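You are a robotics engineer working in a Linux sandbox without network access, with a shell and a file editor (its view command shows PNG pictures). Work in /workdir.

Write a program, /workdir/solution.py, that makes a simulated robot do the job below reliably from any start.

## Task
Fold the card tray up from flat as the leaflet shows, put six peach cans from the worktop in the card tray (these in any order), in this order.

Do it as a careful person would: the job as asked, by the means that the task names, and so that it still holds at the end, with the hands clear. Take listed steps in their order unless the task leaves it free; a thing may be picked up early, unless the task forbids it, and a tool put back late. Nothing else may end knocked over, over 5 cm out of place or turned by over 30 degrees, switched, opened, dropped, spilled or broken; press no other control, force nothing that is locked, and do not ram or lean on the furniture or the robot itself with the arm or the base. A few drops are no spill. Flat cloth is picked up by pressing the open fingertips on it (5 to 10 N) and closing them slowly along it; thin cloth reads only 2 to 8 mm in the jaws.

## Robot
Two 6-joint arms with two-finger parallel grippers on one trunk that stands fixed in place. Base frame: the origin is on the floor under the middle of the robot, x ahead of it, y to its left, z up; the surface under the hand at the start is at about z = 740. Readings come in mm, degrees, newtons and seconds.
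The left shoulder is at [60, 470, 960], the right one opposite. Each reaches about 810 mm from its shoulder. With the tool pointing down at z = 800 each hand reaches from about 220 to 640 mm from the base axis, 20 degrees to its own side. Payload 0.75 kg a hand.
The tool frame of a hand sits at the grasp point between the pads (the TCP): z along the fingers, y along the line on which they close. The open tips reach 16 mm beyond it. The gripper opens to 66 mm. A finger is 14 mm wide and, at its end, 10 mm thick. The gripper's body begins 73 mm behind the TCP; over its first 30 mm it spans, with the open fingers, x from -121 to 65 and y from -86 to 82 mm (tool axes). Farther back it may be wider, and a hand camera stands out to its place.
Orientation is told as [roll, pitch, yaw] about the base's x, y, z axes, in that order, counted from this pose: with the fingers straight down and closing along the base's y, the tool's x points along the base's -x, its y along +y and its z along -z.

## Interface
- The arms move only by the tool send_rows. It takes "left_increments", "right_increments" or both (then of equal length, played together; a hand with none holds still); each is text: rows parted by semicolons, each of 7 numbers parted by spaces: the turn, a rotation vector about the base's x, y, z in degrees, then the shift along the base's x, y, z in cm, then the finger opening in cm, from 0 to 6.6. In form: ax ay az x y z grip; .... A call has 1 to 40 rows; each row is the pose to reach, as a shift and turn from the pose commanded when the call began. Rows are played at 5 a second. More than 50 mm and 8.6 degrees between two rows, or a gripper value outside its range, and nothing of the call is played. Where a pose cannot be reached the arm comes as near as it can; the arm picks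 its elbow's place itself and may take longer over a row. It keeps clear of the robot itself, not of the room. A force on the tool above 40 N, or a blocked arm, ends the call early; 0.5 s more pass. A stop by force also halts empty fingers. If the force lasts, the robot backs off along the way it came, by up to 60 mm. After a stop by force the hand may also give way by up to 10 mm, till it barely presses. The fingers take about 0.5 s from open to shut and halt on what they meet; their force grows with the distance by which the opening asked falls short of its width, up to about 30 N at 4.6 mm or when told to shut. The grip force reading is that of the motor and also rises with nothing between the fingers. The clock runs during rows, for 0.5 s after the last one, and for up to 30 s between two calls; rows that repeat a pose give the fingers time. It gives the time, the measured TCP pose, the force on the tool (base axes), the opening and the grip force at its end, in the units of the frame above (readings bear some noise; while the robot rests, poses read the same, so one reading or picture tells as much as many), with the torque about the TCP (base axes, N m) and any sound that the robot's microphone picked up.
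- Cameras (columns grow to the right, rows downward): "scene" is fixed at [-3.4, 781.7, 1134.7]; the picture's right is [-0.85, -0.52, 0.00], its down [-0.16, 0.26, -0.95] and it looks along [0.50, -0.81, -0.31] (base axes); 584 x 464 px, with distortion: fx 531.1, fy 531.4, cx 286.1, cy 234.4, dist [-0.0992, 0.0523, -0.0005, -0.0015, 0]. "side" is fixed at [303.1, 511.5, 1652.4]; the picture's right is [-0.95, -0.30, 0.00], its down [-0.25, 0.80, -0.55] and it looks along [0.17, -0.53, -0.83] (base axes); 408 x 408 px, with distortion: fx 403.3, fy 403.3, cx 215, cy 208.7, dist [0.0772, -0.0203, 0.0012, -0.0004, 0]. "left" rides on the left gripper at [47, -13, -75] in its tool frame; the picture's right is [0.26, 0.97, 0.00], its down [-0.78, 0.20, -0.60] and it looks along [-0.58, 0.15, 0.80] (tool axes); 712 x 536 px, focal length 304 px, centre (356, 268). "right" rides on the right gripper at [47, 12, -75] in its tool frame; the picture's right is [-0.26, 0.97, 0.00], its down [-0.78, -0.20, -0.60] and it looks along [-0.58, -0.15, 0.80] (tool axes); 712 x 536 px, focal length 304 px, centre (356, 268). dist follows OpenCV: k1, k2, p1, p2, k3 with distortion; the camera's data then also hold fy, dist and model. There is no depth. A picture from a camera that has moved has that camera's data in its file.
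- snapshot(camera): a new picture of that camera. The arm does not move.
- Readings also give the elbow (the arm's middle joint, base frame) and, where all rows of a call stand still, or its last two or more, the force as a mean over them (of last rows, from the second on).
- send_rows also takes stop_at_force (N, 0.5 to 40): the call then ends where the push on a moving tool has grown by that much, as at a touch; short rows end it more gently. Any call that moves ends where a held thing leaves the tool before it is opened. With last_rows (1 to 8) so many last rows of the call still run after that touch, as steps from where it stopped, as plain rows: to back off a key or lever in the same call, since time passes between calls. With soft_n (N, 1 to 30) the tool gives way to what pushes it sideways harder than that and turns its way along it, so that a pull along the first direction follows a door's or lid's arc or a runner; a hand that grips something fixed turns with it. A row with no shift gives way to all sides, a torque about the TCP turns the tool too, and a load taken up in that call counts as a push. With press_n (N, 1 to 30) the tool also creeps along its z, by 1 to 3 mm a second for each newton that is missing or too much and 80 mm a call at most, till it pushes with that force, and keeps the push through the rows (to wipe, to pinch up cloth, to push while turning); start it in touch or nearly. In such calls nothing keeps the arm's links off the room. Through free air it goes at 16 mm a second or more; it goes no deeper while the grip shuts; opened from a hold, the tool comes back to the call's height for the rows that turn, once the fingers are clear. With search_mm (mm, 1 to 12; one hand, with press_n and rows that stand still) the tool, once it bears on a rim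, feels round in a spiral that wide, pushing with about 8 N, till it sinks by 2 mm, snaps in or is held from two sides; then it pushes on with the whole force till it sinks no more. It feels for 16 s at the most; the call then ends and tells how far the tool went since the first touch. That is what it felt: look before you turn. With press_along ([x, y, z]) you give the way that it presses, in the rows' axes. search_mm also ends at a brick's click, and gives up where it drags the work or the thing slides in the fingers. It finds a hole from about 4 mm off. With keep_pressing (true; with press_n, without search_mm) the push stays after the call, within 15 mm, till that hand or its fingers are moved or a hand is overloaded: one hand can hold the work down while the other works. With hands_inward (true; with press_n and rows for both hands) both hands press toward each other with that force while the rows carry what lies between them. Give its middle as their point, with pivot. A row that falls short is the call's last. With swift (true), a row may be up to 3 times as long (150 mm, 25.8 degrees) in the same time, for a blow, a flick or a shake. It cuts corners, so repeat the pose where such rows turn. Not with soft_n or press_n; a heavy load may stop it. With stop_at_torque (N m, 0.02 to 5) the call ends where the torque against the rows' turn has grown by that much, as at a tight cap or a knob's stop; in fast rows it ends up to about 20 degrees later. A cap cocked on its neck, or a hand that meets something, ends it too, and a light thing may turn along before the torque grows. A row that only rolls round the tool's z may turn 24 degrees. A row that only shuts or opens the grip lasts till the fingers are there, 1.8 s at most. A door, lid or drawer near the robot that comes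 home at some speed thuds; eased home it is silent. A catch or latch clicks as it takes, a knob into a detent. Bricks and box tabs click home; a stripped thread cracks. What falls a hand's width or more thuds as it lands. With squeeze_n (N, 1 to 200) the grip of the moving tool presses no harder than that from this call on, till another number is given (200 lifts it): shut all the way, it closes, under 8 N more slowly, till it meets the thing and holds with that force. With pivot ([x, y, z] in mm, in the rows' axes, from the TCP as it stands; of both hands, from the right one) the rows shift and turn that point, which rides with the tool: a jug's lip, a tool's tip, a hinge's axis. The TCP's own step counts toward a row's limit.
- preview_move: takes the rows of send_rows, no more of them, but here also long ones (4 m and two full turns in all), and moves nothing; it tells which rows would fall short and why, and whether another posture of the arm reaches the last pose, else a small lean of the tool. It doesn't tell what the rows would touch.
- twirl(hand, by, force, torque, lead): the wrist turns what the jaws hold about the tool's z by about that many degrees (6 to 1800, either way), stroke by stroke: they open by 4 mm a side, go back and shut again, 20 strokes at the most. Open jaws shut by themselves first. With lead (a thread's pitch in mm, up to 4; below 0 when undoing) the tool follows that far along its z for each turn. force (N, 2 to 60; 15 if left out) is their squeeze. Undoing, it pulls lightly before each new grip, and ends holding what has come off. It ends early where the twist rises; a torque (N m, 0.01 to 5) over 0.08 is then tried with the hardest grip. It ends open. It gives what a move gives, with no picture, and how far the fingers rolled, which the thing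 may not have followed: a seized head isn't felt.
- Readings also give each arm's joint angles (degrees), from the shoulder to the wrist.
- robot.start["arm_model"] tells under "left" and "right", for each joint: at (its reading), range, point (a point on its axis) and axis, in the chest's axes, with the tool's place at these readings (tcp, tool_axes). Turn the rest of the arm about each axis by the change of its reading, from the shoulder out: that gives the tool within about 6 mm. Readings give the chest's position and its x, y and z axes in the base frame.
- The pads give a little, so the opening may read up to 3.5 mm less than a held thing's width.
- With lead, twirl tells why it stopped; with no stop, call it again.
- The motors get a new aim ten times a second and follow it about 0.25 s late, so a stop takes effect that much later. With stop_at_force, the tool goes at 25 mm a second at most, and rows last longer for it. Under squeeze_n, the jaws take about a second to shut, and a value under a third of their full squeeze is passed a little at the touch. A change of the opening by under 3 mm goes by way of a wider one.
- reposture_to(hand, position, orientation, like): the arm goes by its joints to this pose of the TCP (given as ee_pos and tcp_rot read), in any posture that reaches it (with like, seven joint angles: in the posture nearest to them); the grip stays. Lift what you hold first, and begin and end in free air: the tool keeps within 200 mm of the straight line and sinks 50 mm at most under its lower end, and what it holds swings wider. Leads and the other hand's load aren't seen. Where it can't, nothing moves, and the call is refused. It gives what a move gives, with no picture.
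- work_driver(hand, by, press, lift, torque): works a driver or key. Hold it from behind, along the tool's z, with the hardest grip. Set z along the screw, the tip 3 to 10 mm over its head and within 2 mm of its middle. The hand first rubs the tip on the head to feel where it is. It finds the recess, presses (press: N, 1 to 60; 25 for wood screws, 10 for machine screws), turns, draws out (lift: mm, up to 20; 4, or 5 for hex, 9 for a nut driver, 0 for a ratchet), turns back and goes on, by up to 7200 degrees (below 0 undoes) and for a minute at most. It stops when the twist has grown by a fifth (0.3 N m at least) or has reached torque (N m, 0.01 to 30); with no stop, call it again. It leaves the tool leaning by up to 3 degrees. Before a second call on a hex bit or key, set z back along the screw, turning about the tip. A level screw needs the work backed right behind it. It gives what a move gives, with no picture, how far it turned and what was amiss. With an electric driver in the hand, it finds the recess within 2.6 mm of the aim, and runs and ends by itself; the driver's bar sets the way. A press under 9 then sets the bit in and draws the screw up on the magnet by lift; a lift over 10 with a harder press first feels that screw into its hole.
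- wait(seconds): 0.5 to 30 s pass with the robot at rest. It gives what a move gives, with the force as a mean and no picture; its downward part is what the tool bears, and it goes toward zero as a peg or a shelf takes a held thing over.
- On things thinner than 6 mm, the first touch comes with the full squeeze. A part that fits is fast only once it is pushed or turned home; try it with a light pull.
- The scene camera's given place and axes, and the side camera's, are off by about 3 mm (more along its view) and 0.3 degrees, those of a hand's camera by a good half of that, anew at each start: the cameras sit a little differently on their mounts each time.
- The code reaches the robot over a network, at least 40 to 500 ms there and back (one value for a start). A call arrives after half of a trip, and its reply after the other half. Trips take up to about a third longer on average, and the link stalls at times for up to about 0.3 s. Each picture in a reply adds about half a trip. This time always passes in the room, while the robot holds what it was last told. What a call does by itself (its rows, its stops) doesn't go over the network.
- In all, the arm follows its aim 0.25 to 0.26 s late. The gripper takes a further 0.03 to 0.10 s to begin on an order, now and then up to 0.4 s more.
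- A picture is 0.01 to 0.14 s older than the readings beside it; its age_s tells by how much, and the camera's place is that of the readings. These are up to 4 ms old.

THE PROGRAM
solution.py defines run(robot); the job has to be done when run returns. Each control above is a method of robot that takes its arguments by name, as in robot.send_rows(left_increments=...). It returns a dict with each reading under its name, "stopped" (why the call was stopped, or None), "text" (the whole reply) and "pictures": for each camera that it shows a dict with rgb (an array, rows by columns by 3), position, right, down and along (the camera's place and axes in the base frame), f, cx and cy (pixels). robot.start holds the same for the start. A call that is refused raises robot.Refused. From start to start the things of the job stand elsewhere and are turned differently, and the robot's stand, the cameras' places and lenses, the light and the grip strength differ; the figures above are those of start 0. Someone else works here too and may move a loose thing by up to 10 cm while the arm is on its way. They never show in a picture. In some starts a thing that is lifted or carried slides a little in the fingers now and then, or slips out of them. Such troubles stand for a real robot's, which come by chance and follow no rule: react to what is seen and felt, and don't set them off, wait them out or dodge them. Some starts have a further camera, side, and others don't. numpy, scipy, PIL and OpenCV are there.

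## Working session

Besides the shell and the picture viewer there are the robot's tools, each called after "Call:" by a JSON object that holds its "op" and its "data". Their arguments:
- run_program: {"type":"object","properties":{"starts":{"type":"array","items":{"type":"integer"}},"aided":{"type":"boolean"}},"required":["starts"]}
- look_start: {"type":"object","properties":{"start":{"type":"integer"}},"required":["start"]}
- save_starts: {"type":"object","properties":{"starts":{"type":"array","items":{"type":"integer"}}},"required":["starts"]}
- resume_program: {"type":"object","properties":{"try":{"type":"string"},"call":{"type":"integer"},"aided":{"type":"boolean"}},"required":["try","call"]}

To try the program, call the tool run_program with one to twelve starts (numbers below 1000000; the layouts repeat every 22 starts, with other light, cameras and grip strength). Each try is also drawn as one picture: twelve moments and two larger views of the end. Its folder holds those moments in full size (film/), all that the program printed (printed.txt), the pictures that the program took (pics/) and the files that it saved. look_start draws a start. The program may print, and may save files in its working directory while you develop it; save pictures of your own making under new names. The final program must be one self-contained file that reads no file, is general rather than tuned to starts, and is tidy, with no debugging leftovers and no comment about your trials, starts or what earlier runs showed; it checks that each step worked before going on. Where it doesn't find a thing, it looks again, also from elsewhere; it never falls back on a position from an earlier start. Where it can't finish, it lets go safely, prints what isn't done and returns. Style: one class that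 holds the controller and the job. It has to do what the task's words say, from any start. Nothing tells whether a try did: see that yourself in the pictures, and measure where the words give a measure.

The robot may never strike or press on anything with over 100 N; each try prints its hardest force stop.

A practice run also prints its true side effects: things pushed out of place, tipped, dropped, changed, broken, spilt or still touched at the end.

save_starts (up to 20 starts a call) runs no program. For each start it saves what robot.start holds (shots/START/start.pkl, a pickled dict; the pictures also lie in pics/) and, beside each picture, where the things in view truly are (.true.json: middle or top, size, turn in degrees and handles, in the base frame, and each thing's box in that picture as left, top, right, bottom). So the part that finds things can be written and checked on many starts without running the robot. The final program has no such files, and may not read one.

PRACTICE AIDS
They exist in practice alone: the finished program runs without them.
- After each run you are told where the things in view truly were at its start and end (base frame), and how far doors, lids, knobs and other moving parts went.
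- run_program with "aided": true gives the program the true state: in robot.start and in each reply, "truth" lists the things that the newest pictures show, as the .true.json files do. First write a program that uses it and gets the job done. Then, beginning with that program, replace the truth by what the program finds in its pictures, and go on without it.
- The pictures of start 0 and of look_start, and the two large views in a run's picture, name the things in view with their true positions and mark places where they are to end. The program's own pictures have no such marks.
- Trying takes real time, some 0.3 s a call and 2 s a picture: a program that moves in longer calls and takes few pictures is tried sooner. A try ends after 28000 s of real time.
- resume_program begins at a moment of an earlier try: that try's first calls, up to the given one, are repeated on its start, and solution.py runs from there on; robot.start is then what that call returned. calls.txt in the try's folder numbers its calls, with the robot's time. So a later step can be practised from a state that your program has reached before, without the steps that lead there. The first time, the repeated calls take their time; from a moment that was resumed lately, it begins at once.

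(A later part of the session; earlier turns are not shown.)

```bash
cd /workdir && sed -n 900,1250p solution.py
```

```text
        offset = np.sign(np.round(axes[:, 1] @ finger, 6)) * (grip if gap is None else gap) / 2
        corner = TIP_HALF_WIDTH * abs(axes[2, 0]) + TIP_THICKNESS * abs(axes[2, 1])
        p = np.asarray(tip, float) + [0, 0, corner] - axes @ (TIP + [0, offset, 0])
        return Row(self.on_tray(*p), self.tray_axes() @ axes, grip, self.tray_axes() @ push)

    def nudged(self, row, offset):
        return row._replace(p=row.p + self.tray_axes() @ offset)

    def pressing(self, place, axes, grip, force, finger=(0, 0, 0)):
        """Stops that set fingertips down on the card and press."""
        return [self.spot((*place, CARD + up), axes, grip, finger, (0, 0, -push))
                for up, push in ((4, 0), (-0.5, 4), (-0.5, force))]

    def approach(self, goals):
        """Bring hands over their work, and look from there whether the card is still in its place."""
        before = self.x[PLACE].copy()
        self.go(goals)
        if not self.locate(*goals) or np.any(np.abs(self.x[PLACE] - before) > [12, 12, 5]):
            raise Interrupted("the tray has moved")

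    def end_pinch(self, *hands):
        """Loosen the fingers and ease the push together, for a finger that is dragged over the card moves it."""
        loose = {h: self.aim[h]._replace(grip=min(self.opening(h) + 4, 66)) for h in hands}
        self.follow({h: [row._replace(push=row.push / 4), raised(row, 4), raised(row, 30)._replace(grip=66)]
                     for h, row in loose.items()}, squeeze_n=200)

    # ------------------------------------------------------------------ making room

    def best_place(self, s=0):
        """Where the card should lie: on the table, in easy reach, and with the cans clear of it and of the hands.

        s names the end that is to be worked on. Returns the place, its worth, and the worth of the present one.
        Points of the table are complex numbers here.
        """
        places = np.array([self.x[PLACE], *product(range(378, 460, 6), range(-120, 121, 5), range(-15, 16, 5))])
        middles, spins = places[:, 0] + 1j * places[:, 1], np.exp(1j * np.radians(places[:, 2]))
        cans = (np.array([can[0] + 1j * can[1] for can in self.cans]) - middles[:, None]) / spins[:, None]

        def room(points, radius):
            return np.abs(cans[..., None] - points).min((1, 2), initial=999) - radius - CAN_RADIUS

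        def room_for_end(end):
            return np.minimum(room([end * 271j], 23), room([-42 + end * 205j], 32))

        rim = place_edges(place_panels(self.x))[0][EDGE_FACE > 0][::4]
        worth = np.minimum(room((rim - self.on_tray(0, 0, 0)) @ self.tray_axes() @ [1, 1j, 0], 0), 14)
        if s:
            worth = np.minimum(worth, room_for_end(s))
        elif min(self.angle("ear", k, end) for k, end in product((1, -1), (1, -1))) < 60:
            worth = np.minimum(worth, room([x + y for x in (115, -115) for y in (170j, -170j)], 35))
            worth += 0.15 * np.clip(np.maximum(room_for_end(1), room_for_end(-1)) - 14, -40, 0)
        stretch = np.max([np.abs(middles + spins * (108 + 160j * SIDE[h]) - shoulder(h) @ [1, 1j, 0]) for h in SIDE], 0)
        worth -= 0.5 * np.maximum(stretch - (565 if self.angle("wall", 1) < 70 else 585), 0)
        worth -= np.maximum(self.table_edge + 82 - places[:, 0], 0) * (2 if self.angle("wall", -1) < 70 else 0.7)
        worth -= 0.3 * np.maximum(396 - places[:, 0], 0)
        worth -= (places[:, 2] / 5) ** 2 + 0.02 * np.abs(middles - middles[0])
        return places[worth.argmax()], worth.max(), worth[0]

    def way_to(self, row, goal):
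        """The stops of a hand that goes along with the tray to another place."""
        stops = []
        for x, y, yaw in np.linspace(self.x[PLACE], goal, 9)[1:]:
            spin = turn("z", yaw - self.x[TRAY + 5])
            p = [x, y, self.x[TRAY + 2]] + spin @ (row.p - self.on_tray(0, 0, 0))
            stops.append(row._replace(p=p, axes=spin @ row.axes))
        return stops

    def drag_pressed(self, places, goal):
        """Press on the base at these places, one for each hand named, and move the card; it lags the fingers."""
        def touching(hand, height, force=0):
            axes = turn("z", -SIDE[hand] * 50 - self.x[TRAY + 5]) @ turn("y", -25) @ TOOL_DOWN
            return self.spot((*places[hand], height), axes, 0, push=(0, 0, -force))

        self.approach({h: touching(h, 70)._replace(grip=40) if h in places else self.overview(h, 170) for h in SIDE})
        self.follow({h: [touching(h, CARD + 4), touching(h, CARD - 0.5, 4), touching(h, CARD - 0.5, 9)]
                     for h in places}, 10)
        ways = {h: self.way_to(touching(h, CARD - 0.5, 9), goal + 0.25 * (goal - self.x[PLACE])) for h in places}
        self.follow({h: [row._replace(push=row.push + 2 * unit(way[-1].p - way[0].p)) for row in way]
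                     for h, way in ways.items()}, 6)
        self.follow({h: [way[-1]._replace(push=way[-1].push * t) for t in np.linspace(1, 0, 5)] + [raised(way[-1], 70)]
                     for h, way in ways.items()}, 10)
        self.believe(PLACE, goal, [8, 8, 5])

    def drag_flat(self, goal):
        """Slide the flat blank with one hand, then turn it with both at the corners from which the arms pull."""
        if np.linalg.norm(goal[:2] - self.x[TRAY:TRAY + 2]) > 10:
            s = 1 if goal[1] + self.x[TRAY + 1] > 0 else -1
            self.drag_pressed({HAND[s]: (-30, s * 30)}, np.append(goal[:2], self.x[TRAY + 5]))
        spin = goal[2] - self.x[TRAY + 5]
        if abs(spin) > 4:
            corners = {h: (s * np.sign(spin) * 66, s * 100) for h, s in SIDE.items()}
            self.drag_pressed(corners, self.x[PLACE] + [0, 0, spin])

    def drag_by_wall(self, goal, k):
        """Take a standing wall between the fingers and move the tray to a place."""
        hand = HAND[1 if goal[1] + self.x[TRAY + 1] > 0 else -1]

        def astride(height, grip):
            return self.spot((k * WALL_X, SIDE[hand] * 40, height), stance(hand, 30, 0, 90), grip)

        self.approach({hand: astride(85, 40)})
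        self.follow({hand: [astride(26, 40)]}, 10, hold=1)
        self.follow({hand: [astride(26, 0)]}, hold=6, squeeze_n=12)
        way = self.way_to(astride(27, 0), goal)
        self.follow({hand: way}, hold=1)
        opened = way[-1]._replace(grip=40)
        self.follow({hand: [opened] * 4 + [raised(opened, 60)]}, 12, squeeze_n=200)
        self.believe(PLACE, goal, [6, 6, 3])
        self.believe([FOLD["wall", k]], 89, 2)

    # ------------------------------------------------------------------ folding

    def square_wall(self, k):
        """Pinch a wall that leans inward, for its ears would jam on the end flaps."""
        self.drag_by_wall(self.x[PLACE], k)

    def crack_wall(self, k):
        """Pinch a long wall between its edge and the base with both hands, and bend it up till it keeps some set."""
        inward, start = (-k, 0, 0), max(self.angle("wall", k), 0)
        place = {h: (k * 67.5, s * 92) for h, s in SIDE.items()}
        level = {h: stance(h, 20, k * 2.2, 90) for h in SIDE}

        def pinch(angle):
            return {h: [self.spot((*place[h], CARD - 0.5), stance(h, 20, -k * angle, 90), 50, inward, (0, 0, -13),
                                  60 - angle / 12)] for h in SIDE}

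        self.approach({h: self.spot((*place[h], 35), level[h], 66, inward) for h in SIDE})
        self.follow({h: self.pressing(place[h], level[h], 66, 13, inward) for h in SIDE}, 5)
        if any(self.tool(h)[0][2] < self.aim[h].p[2] - 8 for h in SIDE):
            self.table_edge = max(self.table_edge, self.x[TRAY] - 65)
            raise Interrupted("the card tips over the table's edge")
        self.follow(pinch(-2.2), hold=9, squeeze_n=9)
        rest = start
        for angle in (13, 20):
            self.follow(pinch(angle), swing=2)
            if max(map(self.opening, SIDE)) < 52:
                break
            self.call("wait", seconds=10)
            rest = 0.75 * (start + 1.2 * angle + 2) - 9
        self.end_pinch(*SIDE)
        self.expect({("wall", k): (rest, 5)})

    def raise_wall(self, k, hand):
        """Push a long wall far over, so that it springs back to upright; the other hand holds the base down."""
        s, other, outward = SIDE[hand], HAND[-SIDE[hand]], (k, 0, 0)
        axes, holding = stance(hand, 33, k * 8, 90), stance(other, 35, 0, 90)
        y = s * (55 if k > 0 else 18)
        place = (-k * 18, y - s * 38)
        self.approach({hand: self.spot((k * 138, y, 70), axes, 66, outward),
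                       other: self.spot((*place, 70), holding, 66)})
        start = self.angle("wall", k)
        far = (144 if k > 0 else 148) + (min(86 - start, 6) if start > 70 else 0)

        def on_arc(angle, load=1.0):
            cos, sin = np.cos(np.radians(angle)), np.sin(np.radians(angle))
            radial, normal = np.array([k * cos, 0, sin]), np.array([-k * sin, 0, cos])
            edge = [k * WALL_X, y, CARD / 2] - CARD / 2 * normal + (WALL_EDGE - WALL_X) * radial
            tip = edge - 11 * (radial if angle > 90 else np.array([0, 0, 1]))
            bending = np.interp(angle - start, [0, 15], [0, np.interp(angle, [30, 90, 130, 150], [5.5, 7, 8, 10])])
            force = bending * normal - np.interp(angle, [30, 80], [5, 0]) * radial
            force[1] -= s * np.interp(angle, [0, 90], [1, 2])
            return self.spot(tip, axes, np.interp(angle, [40, 90], [66, 40]), outward, load * force)

        beside = self.nudged(on_arc(start, 0), [k * 9, 0, 0])
        self.follow({other: self.pressing(place, holding, 34, 14), hand: [raised(beside, 25), beside]})
        braced = self.aim[other]._replace(push=self.tray_axes() @ [min(4 * k, 0), 0, -14])
        self.follow({other: [braced], hand: [on_arc(start)]}, hold=3)
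        for low, high in pairwise([start, *(a for a in (50, 90, 130) if a > start + 5), far]):
            self.follow({hand: [on_arc(a) for a in np.linspace(low, high, 6)]})
        self.call("wait", seconds=30)
        back = [on_arc(a, load) for a, load in ((140, 0.7), (120, 0.4), (100, 0.1), (78, 0))]
        self.follow({hand: back + [self.spot((k * 105, y, 62), axes, 50, outward)]}, 12)
        self.expect({("wall", k): (88, 6), ("ear", k, 1): (-22, 12), ("ear", k, -1): (-22, 12)})

    def turn_ears(self, s):
        """Turn in the ears of one end, far enough to spring back to square; the other hand holds the base down.

        Each ear is checked from low and from across the tray, for from above it is too thin to be seen.
        """
        hand, other = HAND[s], HAND[-s]
        holding, place = stance(other, 30, 0, 90), (0, -s * 35)

        def on_arc(k, angle, load=1.0):
            cos, sin = np.cos(np.radians(angle)), np.sin(np.radians(angle))
            wall = turn("y", -k * self.angle("wall", k))
            along, normal = wall @ [0, s * cos, sin], wall @ [0, -s * sin, cos]
            tip = [k * WALL_X, s * EAR_Y, CARD / 2] + wall @ [k * 28, 0, 0] + 45 * along - 12 * normal
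            force = np.interp(angle, [0, 20, 150], [0, 1.2, 2]) * normal
            axes = stance(hand, np.interp(angle, [70, 130], [7, 15]), np.interp(angle, [-60, 20], [-10, 0]) * (k > 0))
            return self.spot(tip, axes, 0, push=load * force)

        self.approach({hand: self.spot((0, s * 150, 110), stance(hand, 15), 66),
                       other: self.spot((*place, 75), holding, 66)})
        self.follow({other: self.pressing(place, holding, 66, 14)}, 12)
        for k in (k for k in (1, -1) if self.angle("ear", k, s) < 60):
            start = self.angle("ear", k, s)
            self.go({hand: on_arc(k, start - 18)})
            self.follow({hand: [on_arc(k, a) for a in np.linspace(start, 145, 14)]}, 12)
            self.call("wait", seconds=5)
            self.follow({hand: [on_arc(k, a, 0) for a in np.linspace(135, 70, 5)]}, 15)
            self.expect({("ear", k, s): (85, 8), ("wall", k): (self.angle("wall", k) - 1, 3)})
            self.approach({hand: self.spot((-k * 25, s * 150, 85), stance(hand, 10, 0, 90), 0)})

    def crack_end(self, s):
        """Pinch an end flap between its edge and its outer wall, and bend it up till it keeps some set.

        A light squeeze breaks the top crease before the inner one, which the roll needs.
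        """
        hand, inward, place = HAND[s], (0, -s, 0), (0, s * 161)

        def pinch(angle):
            return self.spot((*place, CARD - 0.5), stance(hand, -angle), 48, inward, (0, 0, -11), 61 - angle / 12)

        self.approach({hand: self.spot((*place, 40), stance(hand, 2.4), 66, inward)})
        self.follow({hand: self.pressing(place, stance(hand, 2.4), 66, 11, inward)}, 5)
        self.follow({hand: [pinch(-2.4)]}, hold=12, squeeze_n=6.5)
        for angle in (18, 26):
            self.follow({hand: [pinch(angle)]}, swing=2)
            if self.opening(hand) < 50:
                break
        else:
            self.call("wait", seconds=10)
            self.follow({hand: [pinch(15)]})
            self.cracked.add(s)
            self.believe([FOLD["top", s]], 7, 3)
        self.end_pinch(hand)
        self.expect()

    def hold_for_end(self, s, row):
        """Bring a hand to its work at an end, and hold the base down with the other."""
        other, place = HAND[-s], (0, -s * 40)
        holding = stance(other, 20, 0, 30)
        self.approach({HAND[s]: row, other: self.spot((*place, 75), holding, 30)})
        self.follow({other: self.pressing(place, holding, 0, 12)}, 10)

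    def raise_end(self, s):
        """Lift an end flap by its edge and push it upright; it springs back halfway."""
        hand, outward = HAND[s], (0, s, 0)
        self.hold_for_end(s, self.spot((0, s * 230, 60), stance(hand, 6), 66, outward))
        start, top, inner = self.end_angles(s)

        def on_arc(angle, load=1.0):
            bent = np.interp(angle - start, [0, 13], [0, 9])
            edge, along, into = on_flap(s, angle, top + bent, inner + 0.7 * bent, INNER_EDGE - INNER_Y)
            force = np.interp(angle - start, [0, 13, 90], [0, 1.8, 2.6]) * into
            force -= np.interp(angle, [15, 60], [4, 0]) * along
            axes, grip = stance(hand, np.interp(angle, [10, 60], [6, 28])), np.interp(angle, [30, 70], [66, 40])
            return self.spot((0, edge[1], max(edge[2] - 12, 0.5)), axes, grip, outward, load * force)

        self.follow({hand: [self.nudged(on_arc(start, 0), [0, s * 6, 1.5])]})
        self.cracked.discard(s)
        for low, high in pairwise([start, *np.linspace(start, 90, 4)]):
            self.follow({hand: [on_arc(a) for a in np.linspace(low, high, 6)]})
        self.call("wait", seconds=15)
        back = [on_arc(a, load) for a, load in ((80, 0.6), (60, 0.2), (40, 0))]
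        self.follow({hand: back + [raised(back[-1], 40)]}, 12)
        self.expect_end(s, (51, 12, 1), (6, 5, 2))

    def roll_end(self, s):
        """Roll an end's inner wall over the ears and down, till it lies between the fingers with the outer one.

        An end that has sprung open is too far bent to be pushed upright by its inner wall; its outer one is shoved.
        """
        hand, other = HAND[s], HAND[-s]

        def rolling(upright, roll, force, off=0.0):
            bent = min(roll - np.interp(force, [0, 4], [0, 12]) - self.angle("inner", s), 92)
            tip, _, into = on_flap(s, upright, bent, roll - bent, 38)
            tip = tip - off * into + [0, s * np.interp(upright + roll, [150, 190], [TIP_THICKNESS + 2, 0]), 0]
            axes = stance(hand, np.interp(upright + roll, [90, 150, 200, 250], [28, 15, 8, 2]))
            span = END_Y + CARD / 2 - s * tip[1] + np.interp(roll, [80, 100, 125], [14, 8, 0])
            grip = np.interp(upright + roll, [120, 160], [0, 1]) * np.clip(span / axes[1, 1], 0, 66)
            return self.spot(tip, axes, grip, (0, -s, 0), force * into * (roll < 140))

        def shoving(upright, force):
            cos, sin = np.cos(np.radians(upright)), np.sin(np.radians(upright))
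            axes = stance(hand, np.interp(upright, [50, 90], [36, 25]))
            tip = (0, s * (END_Y + 40 * cos + CARD / 2), 40 * sin - CARD)
            return self.spot(tip, axes, 44, (0, s, 0), (0, -s * force * sin, force * cos))

        self.hold_for_end(s, self.spot((0, s * 190, 125), stance(hand, 20), 66))
        outer, top, inner = self.end_angles(s)
        if top + inner < 70:
            self.go({hand: rolling(outer, top + inner, 0, 14)}, 135)
            self.follow({hand: [rolling(outer + (90 - outer) * t, top + inner + 25 * t, 4 * t)
                                for t in np.linspace(0, 1, 5)]})
            first_rolls = [roll for roll in (50, 65, 80, 90, 100) if roll > top + inner + 28]
        else:
            beside = self.nudged(shoving(outer, 0), [0, s * 8, 0])
            self.go({hand: self.nudged(beside, [0, s * 30, 42])}, 120)
            self.follow({hand: [beside] + [shoving(a, 4) for a in np.linspace(outer, 90, 7)]})
            first_rolls = []
        for rolls in filter(None, (first_rolls, (115, 130), (145, 160, 170, 180))):
            self.follow({hand: [rolling(90, roll, 5) for roll in rolls]})
        self.expect_end(s, (90, 90, 60), (5, 5, 20))
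        self.clicks = self.seatings[s] = 0
        self.go({other: self.overview(other)}, 110)
        self.stroke_end(s, 30)

    def astride(self, s, height, grip, gap=10, force=0):
        """The row that has a finger on either side of a rolled end."""
        return self.spot((0, s * 113, height), stance(HAND[s]), grip, (0, s, 0), (0, 0, -force), gap)

    def stroke_end(self, s, thickness):
        """Squeeze a rolled end and slide the fingers slowly down it, till they have drawn its tabs into their slots.

        Only a low squeeze brings the tabs up to the slots, but a second stroke from higher up draws them for longer.
        """
        hand = HAND[s]
        for height, grip, gap in ((11, 30, thickness), (20, 24, 10)):
            self.follow({hand: [self.astride(s, z, grip, gap) for z in (22, 22, 22, 22, height)]}, 4, hold=3)
            self.follow({hand: [self.astride(s, height, 0, 14)]}, 4, hold=3)
            self.follow({hand: [self.aim[hand]]}, hold=4, squeeze_n=16)
            self.play({hand: [self.astride(s, z, 0, force=min(0.7 * i, 9.9))
                              for i, z in enumerate(np.linspace(height, 1, 38))]})
            self.follow({hand: [self.astride(s, 6, 0)]}, 4, hold=1)
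            self.follow({hand: [self.astride(s, 6, 24)]}, hold=2, squeeze_n=200)
            if self.clicks >= 2:
                break
        self.follow({hand: [self.astride(s, 6, 66)] * 3 + [self.astride(s, 80, 66, -4)]}, 12)
        self.stroked.add(s)
        self.expect_end(s, (90, 85, 95), (3, 5, 5))

    def stroke_again(self, s):
        """Stroke an end that is shut, but whose tabs were not heard to click."""
        self.approach({HAND[s]: self.astride(s, 70, 66)})
        self.stroke_end(s, 10)

    def seat_end(self, s):
        """Press on the top of a shut end: this squares it, and drives its tabs home."""
        hand = HAND[s]

        def on_top(height, force=0):
            return self.spot((0, s * 107, height), stance(hand, twist=90), 40, push=(0, 0, -force))

        self.approach({hand: on_top(75)._replace(grip=66)})
        self.follow({hand: [on_top(66), on_top(56, 5), on_top(56, 14)]}, 4, hold=3)
        self.follow({hand: [on_top(90)]})
        self.stroked.discard(s)
        self.seatings[s] += 1
        self.expect_end(s, (90, 90, 90), (2, 3, 3))

    # ------------------------------------------------------------------ packing the cans

    def has_can(self, hand):
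        return self.taken is not None and self.aim[hand].grip < 20 and self.opening(hand) > 40

    def hand_for(self, point):
        return HAND[1 if point[1] > self.x[TRAY + 1] else -1]

    def free_slots(self, cans):
```

```bash
cd /workdir && sed -n 1250,1550p solution.py
```

```text
    def free_slots(self, cans):
        return [slot for slot in SLOTS if all(np.linalg.norm((self.on_tray(*slot, 0) - c)[:2]) > 50 for c in cans)]

    def ease(self, hand, row, others, height=CARRY_HEIGHT):
        """How well a hand can come down from a height to a row beside other cans and, outside it, the tray."""
        if not self.in_tray(row.p):
            corner = np.array([WALL_X, END_Y]) - CAN_RADIUS
            rim = product(np.linspace(-corner[0], corner[0], 5), np.linspace(-corner[1], corner[1], 7))
            others = others + [self.on_tray(x, y, 56 - CAN_HEIGHT) for x, y in rim]
        comfort = min(self.comfort(hand, raised(row, up)) for up in (0, height))
        failures = sum(rows_needed(row, miss, 25, 25) == 1 for miss in self.misses)
        return min(gap_to_cans(row, others), 1.5 * comfort, 12 + 0.1 * comfort) - 5 * failures

    def plan_packing(self, can):
        """The easiest way to take a can to a free slot, or None."""
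        others, hand = [c for c in self.cans if c is not can], self.hand_for(can)
        free, s = self.free_slots(others), SIDE[hand]
        if not free:
            return None
        slot = min(free, key=lambda slot: (slot[1] != 0, -s * slot[1], -slot[0]))

        def rated(foot, lean, heading, changes):
            return [(self.ease(hand, round_can(foot, heading + d, lean), others) - 0.02 * abs(d), heading + d)
                    for d in changes]

        plans, turns = [], s * np.array([0, -8, 8, 96, -84])
        for lean in (0, 10, 20, 30, 40, 50):
            to_put, put = max(rated(self.on_tray(*slot, CARD), lean, self.x[TRAY + 5] - s * 48, turns))
            plans += [Plan(min(to_pick, to_put) + 0.01 * to_pick - 0.03 * lean, hand, slot, pick, put, lean)
                      for to_pick, pick in rated(can, lean, bearing(hand, can), range(-80, 81, 10))]
        return next((plan for plan in sorted(plans, reverse=True)
                     if self.clear_of_body(hand, round_can(can, plan.pick, plan.lean))), None)

    def pick_up(self, hand, row):
        """Close the fingers round a can and lift it. They have little room, so what the arm lags is made up first."""
        self.follow({hand: [raised(row, 45)]}, 10, hold=1)
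        lag = (row.p - self.tool(hand)[0]) @ row.axes[:, 1]
        aside = np.sign(lag) * np.clip(abs(lag) - 1.5, 0, 4) * row.axes[:, 1]
        self.follow({hand: [row._replace(p=row.p + aside + [0, 0, up]) for up in (45, 0)]}, 10, hold=1)
        self.taken = row._replace(grip=0)
        self.follow({hand: [self.taken]}, hold=3, squeeze_n=200)
        if not self.has_can(hand):
            raise Interrupted("the fingers missed the can")
        self.carry(hand, self.taken)

    def carry(self, hand, row):
        """Take a held can to above a row."""
        self.follow({hand: [raised(row, CARRY_HEIGHT)._replace(push=CAN_WEIGHT)]}, 18, 6)
        if not self.has_can(hand):
            raise Interrupted("the can slipped")

    def set_down(self, hand, row):
        """Lower a held can by stages till it stands, and let go; one that stands too early is kept."""
        self.carry(hand, row)
        for up in (72, 36, 18, 9, 0):
            self.follow({hand: [raised(row, up)._replace(push=CAN_WEIGHT * (up > 0))]}, 12, hold=2)
            if self.tool(hand)[0][2] > self.aim[hand].p[2] + 8:
                break
        if up > 20:
            self.carry(hand, row)
            raise Interrupted("something is in the can's way")
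        opened = row._replace(p=np.append(row.p[:2], self.tool(hand)[0][2]), grip=63)
        self.follow({hand: [opened] * 4 + [raised(opened, 70)]}, 12)

    def pack_can(self, can, plan):
        """Put a can in a free slot of the tray, the middle ones first."""
        _, hand, slot, pick, put, lean = plan
        other = HAND[-SIDE[hand]]
        self.misses.append(round_can(can, pick, lean))
        self.go({hand: raised(round_can(can, pick, lean), 70), other: self.overview(other, 170)}, 165)
        can = self.find_lid(hand, can, 18)
        self.follow({hand: [raised(round_can(can, pick, lean), 56)]}, 10)
        self.pick_up(hand, round_can(self.find_lid(hand, can, 4), pick, lean))
        yaw = self.x[TRAY + 5]
        self.carry(hand, round_can(self.on_tray(*slot, CARD - 1), put, lean, 0))
        if not self.locate(other):
            raise Interrupted("the tray has moved")
        self.set_down(hand, round_can(self.on_tray(*slot, CARD - 1), put + self.x[TRAY + 5] - yaw, lean, 0))
        self.expect(shift=1, spin=0.5)
        self.misses.clear()

    def plan_righting(self, hand, middle, heading):
        """The rows in which to take a can that lies on its side and to leave it on a bare spot.

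        It is to be left standing; if it lies too awkwardly for that, it is left lying where it is easier to take.
        """
        upper = middle + (GRIP_HEIGHT - CAN_HEIGHT / 2) * turn("z", heading)[:, 0]
        spots = [spot for spot in self.bare_spots if 380 < spot[0] < 600 and 100 < SIDE[hand] * spot[1] < 400]
        ways = [(0, [round_axis(upper, heading + d, lean - 90) for d in (0, -12, 12)],
                 [round_can(spot, bearing(hand, spot) + d, lean) for spot in spots for d in (-40, 40)])
                for lean in (50, 62, 74)]
        ways += [(-10, [round_axis(middle, heading + d, lean) for d in (0, 180)],
                  [round_axis(spot + [0, 0, CAN_RADIUS], bearing(hand, spot) + d, lean)
                   for spot in spots for d in (-80, 80)]) for lean in (0, 15, -15)]

        def easiest(rows):
            return max(((self.ease(hand, row, self.cans, 170), row) for row in rows), key=itemgetter(0),
                       default=(-99, None))

        plans = []
        for bonus, picks, puts in ways:
            (to_pick, pick), (to_put, put) = easiest(p for p in picks if self.clear_of_body(hand, p)), easiest(puts)
            plans.append((min(to_pick, to_put) + bonus, pick, put))
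        worth, pick, put = max(plans, key=itemgetter(0))
        if worth < -15:
            raise Interrupted("no hand can get at the fallen can")
        return pick, put

    def stand_up(self, middle):
        """Look closely at a can that lies on its side, pick it up, turn it in the air and set it down."""
        hand = self.hand_for(middle)
        other, away = HAND[-SIDE[hand]], (middle - shoulder(hand)) * [1, 1, 0]
        lean = np.interp(np.linalg.norm(away), [300, 650], [0, 30])
        above = raised(round_can(middle - 2.5 * lean * unit(away), bearing(hand, middle), lean), 70)
        self.go({hand: above, other: self.overview(other, 170)}, 165)
        found = self.find_fallen([self.picture(hand)], middle[:2] + square_grid(100, 1.5))
        if found is None:
            raise Interrupted("the can has rolled on")
        pick, put = self.plan_righting(hand, *found)
        self.misses.append(pick)
        self.go({hand: raised(pick, 90)}, 165)
        self.pick_up(hand, pick)
        self.go({hand: raised(put, 150)._replace(grip=0)}, 210)
        self.set_down(hand, put._replace(grip=0))
        self.misses.clear()

    def put_back(self):
        """Return a can that a hand still holds to where it was taken from."""
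        for hand in filter(self.has_can, SIDE):
            self.go({hand: raised(self.taken, CARRY_HEIGHT)}, 190)
            self.set_down(hand, self.taken)

    # ------------------------------------------------------------------ the job

    def viewing(self, hand, x, y, z, lean=0.0, tilt=0.0, twist=0.0):
        """A row for looking: the TCP that far ahead, to the hand's side of the tray, and over the table."""
        p = np.array([x, np.clip(self.x[TRAY + 1], -90, 90) + SIDE[hand] * y, self.x[TRAY + 2] + z])
        return Row(p, stance(hand, lean, tilt, twist), 66, NO_PUSH)

    def overview(self, hand, aside=100):
        """The row from which the fingers hide nothing of the tray."""
        return self.viewing(hand, np.clip(self.x[TRAY], 340, 450) - 40, aside, 300, 30, 0, -10)

    def look_from(self, *view):
        self.go({h: self.viewing(h, *view) for h in SIDE}, 130)
        return [self.picture(hand) for hand in SIDE]

    def look_for_card(self):
        """Find the card where it should be; failing that anywhere, and from other places. Returns the pictures."""
        for aside, anywhere in ((100, False), (100, True), (220, True), (330, True)):
            self.go({h: self.overview(h, aside) for h in SIDE}, 130)
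            if pics := self.locate(*SIDE, anywhere=anywhere):
                return pics
        raise Unfinished("the card is nowhere to be seen")

    def look_for_cans(self, pics):
        """Find all cans; if one is missing or cannot be gripped, look from more places, and for a fallen one."""
        self.fallen = None
        for views in ([(280, 330, 340, 0, 10), (290, 330, 340, 0, -20)],
                      [(400, 240, 320, 0, 0, 20), (450, 380, 320, 0, -10, -20)]):
            pics = pics + [pic for view in views for pic in self.look_from(*view)]
            self.cans = self.find_cans(pics)
            if len(self.cans) == len(SLOTS) and len(self.misses) < 2:
                return
        self.fallen, self.bare_spots = self.find_fallen(pics[1:]), self.find_bare_spots(pics)
        if self.fallen:
            self.cans = [can for can in self.cans if np.linalg.norm((can - self.fallen[0])[:2]) > 45]

    def set_out(self):
        """Find the blank and the table's edge, and learn from the blank how arms and cameras are off."""
        for hand, s in SIDE.items():
            self.fit_fingers(self.prepare(hand, self.robot.start["pictures"][hand]))
            self.take_up(hand, [290, 260 * s, 1020], [0, 0, 0])
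        if not self.locate(anywhere=True):
            self.look_for_card()
        x, pics = np.clip(self.x[TRAY], 380, 450), []
        for view in ((x - 70, 130, 240, 10), (x - 70, 130, 140, 6, 0, 20), (x - 20, 150, 110, 27, 0, 90),
                     (x - 60, 130, 100, 17, -6, -10)):
            for pic in self.look_from(*view):
                self.fit_card(pic)
                pics.append(pic)
        self.table_edge = self.find_table_edge(pics)

    def survey(self):
        """Look at the whole tray from above, and for the cans if they are due or one has moved.

        An end is locked if it is shut after seating and its tabs have clicked; as a click can be missed, also if it
        has stayed shut through a second stroke and seating.
        """
        pics = self.look_for_card()
        for s in {1, -1} - self.locked - self.stroked:
            if self.is_shut(s) and self.seatings[s] >= (1 if self.clicks >= 2 else 2):
                self.locked.add(s)
                self.believe([i for name, i in FOLD.items() if name[0] == "wall" or name[-1] == s], 89, 0.7)
        moved = any(all(np.linalg.norm(can - old) > 15 for old in self.cans) for can in self.find_cans(pics))
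        if len(self.locked) == 2 or moved or not self.cans:
            self.look_for_cans(pics)

    def due_fold(self):
        """The folding step that is due, with its arguments, and the end that needs room for it.

        That end is 0 where the whole card needs room, and None where it is moved only if the step keeps failing.
        """
        for k in (1, -1):
            ears_in = max(self.angle("ear", k, s) for s in (1, -1)) > 60
            if self.angle("wall", k) < 12:
                return (self.crack_wall, k), 0
            if self.angle("wall", k) < (60 if ears_in else 83):
                return (self.raise_wall, k, HAND[k if self.x[TRAY + 1] > 0 else -k]), 0
        ends = [s for s in (1, -1) if s not in self.locked]
        ears = [(k, s) for s in ends for k in (1, -1) if self.angle("ear", k, s) < 60]
        for k, _ in ears:
            if self.angle("wall", k) > 92.5 and self.tries["square_wall"] < 4:
                return (self.square_wall, k), 0
        if ears:
            return (self.turn_ears, ears[0][1]), 0
        s = max(ends, key=lambda s: (self.angle("outer", s) > 15, s in self.cracked, self.best_place(s)[2]))
        if self.is_shut(s):
            return (self.seat_end if s in self.stroked else self.stroke_again, s), None
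        if self.angle("outer", s) > 35:
            return (self.roll_end, s), None
        return (self.raise_end if s in self.cracked or sum(self.end_angles(s)) > 15 else self.crack_end, s), s

    def folding_step(self):
        """The fold that is due, or first a move of the card that makes room for it."""
        step, end = self.due_fold()
        place, worth, now = self.best_place(end or 0)
        needless = now > 3 or worth < now + 6 or end is None and self.tries[step[0].__name__] < 4
        if needless or self.drags >= 3:
            self.drags = 0
            return step
        self.drags += 1
        standing = [k for k in (-1, 1) if self.angle("wall", k) > 70]
        return (self.drag_by_wall, place, standing[0]) if standing else (self.drag_flat, place)

    def packing_step(self):
        """The can to handle next, or None when all six stand in the tray."""
        packed = [can for can in self.cans if self.in_tray(can)]
        waiting = [can for can in self.cans if not self.in_tray(can)]
        if len(packed) == len(SLOTS):
            return None
        if self.fallen and (self.tries["stand_up"] < 4 or not waiting):
            return self.stand_up, self.fallen[0]
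        if not waiting:
            raise Interrupted(f"only {len(self.cans)} cans were found")
        if len(packed) + len(self.free_slots(packed)) < len(SLOTS):
            waiting = [max(packed, key=lambda can: min(np.linalg.norm(self.on_tray(*p, CARD) - can) for p in SLOTS))]
        choices = [(can, plan) for can in waiting if (plan := self.plan_packing(can))]
        if not choices:
            raise Interrupted("no hand can take the next can to a free slot")

        def preference(choice):
            can, plan = choice
            return min(plan.worth, 5), sum(self.hand_for(other) == plan.hand for other in waiting), -can[0]

        return self.pack_can, *max(choices, key=preference)

    def work(self):
        """Look, do the step that is due, and so on till the job is done."""
        while True:
            try:
                if self.table_edge is None:
                    self.set_out()
                self.put_back()
                self.survey()
                step = self.folding_step() if len(self.locked) < 2 else self.packing_step()
                if step is None:
                    return
                self.count_try(step[0].__name__, "it does not take")
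                step[0](*step[1:])
            except Interrupted as why:
                self.count_try("recover", why)
                self.recover()
                self.expect(shift=6, spin=3)

    def count_try(self, name, trouble):
        self.tries[name] += 1
        if self.tries[name] > MOST_TRIES:
            raise Unfinished(f"{name} was tried {MOST_TRIES} times: {trouble}")

    def give_up(self, why):
        """Let go safely, take the hands clear and tell what is not done."""
        self.recover()
        with suppress(Interrupted):
            self.put_back()
        if not any(map(self.has_can, SIDE)):
            with suppress(Interrupted):
                self.go({h: self.overview(h, 220) for h in SIDE}, 165)
        missing = len(SLOTS) - sum(bool(self.in_tray(can)) for can in self.cans)
        tray = "folded" if len(self.locked) == 2 else "not fully folded"
        print(f"Not done ({why}): the tray is {tray}, and {missing} of the cans are not in it.")


def run(robot):
    job = TrayJob(robot)
    try:
        job.work()
    except Unfinished as why:
        job.give_up(why)
    else:
        print("Done: the tray is folded and locked, and the six cans stand in it.")
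```

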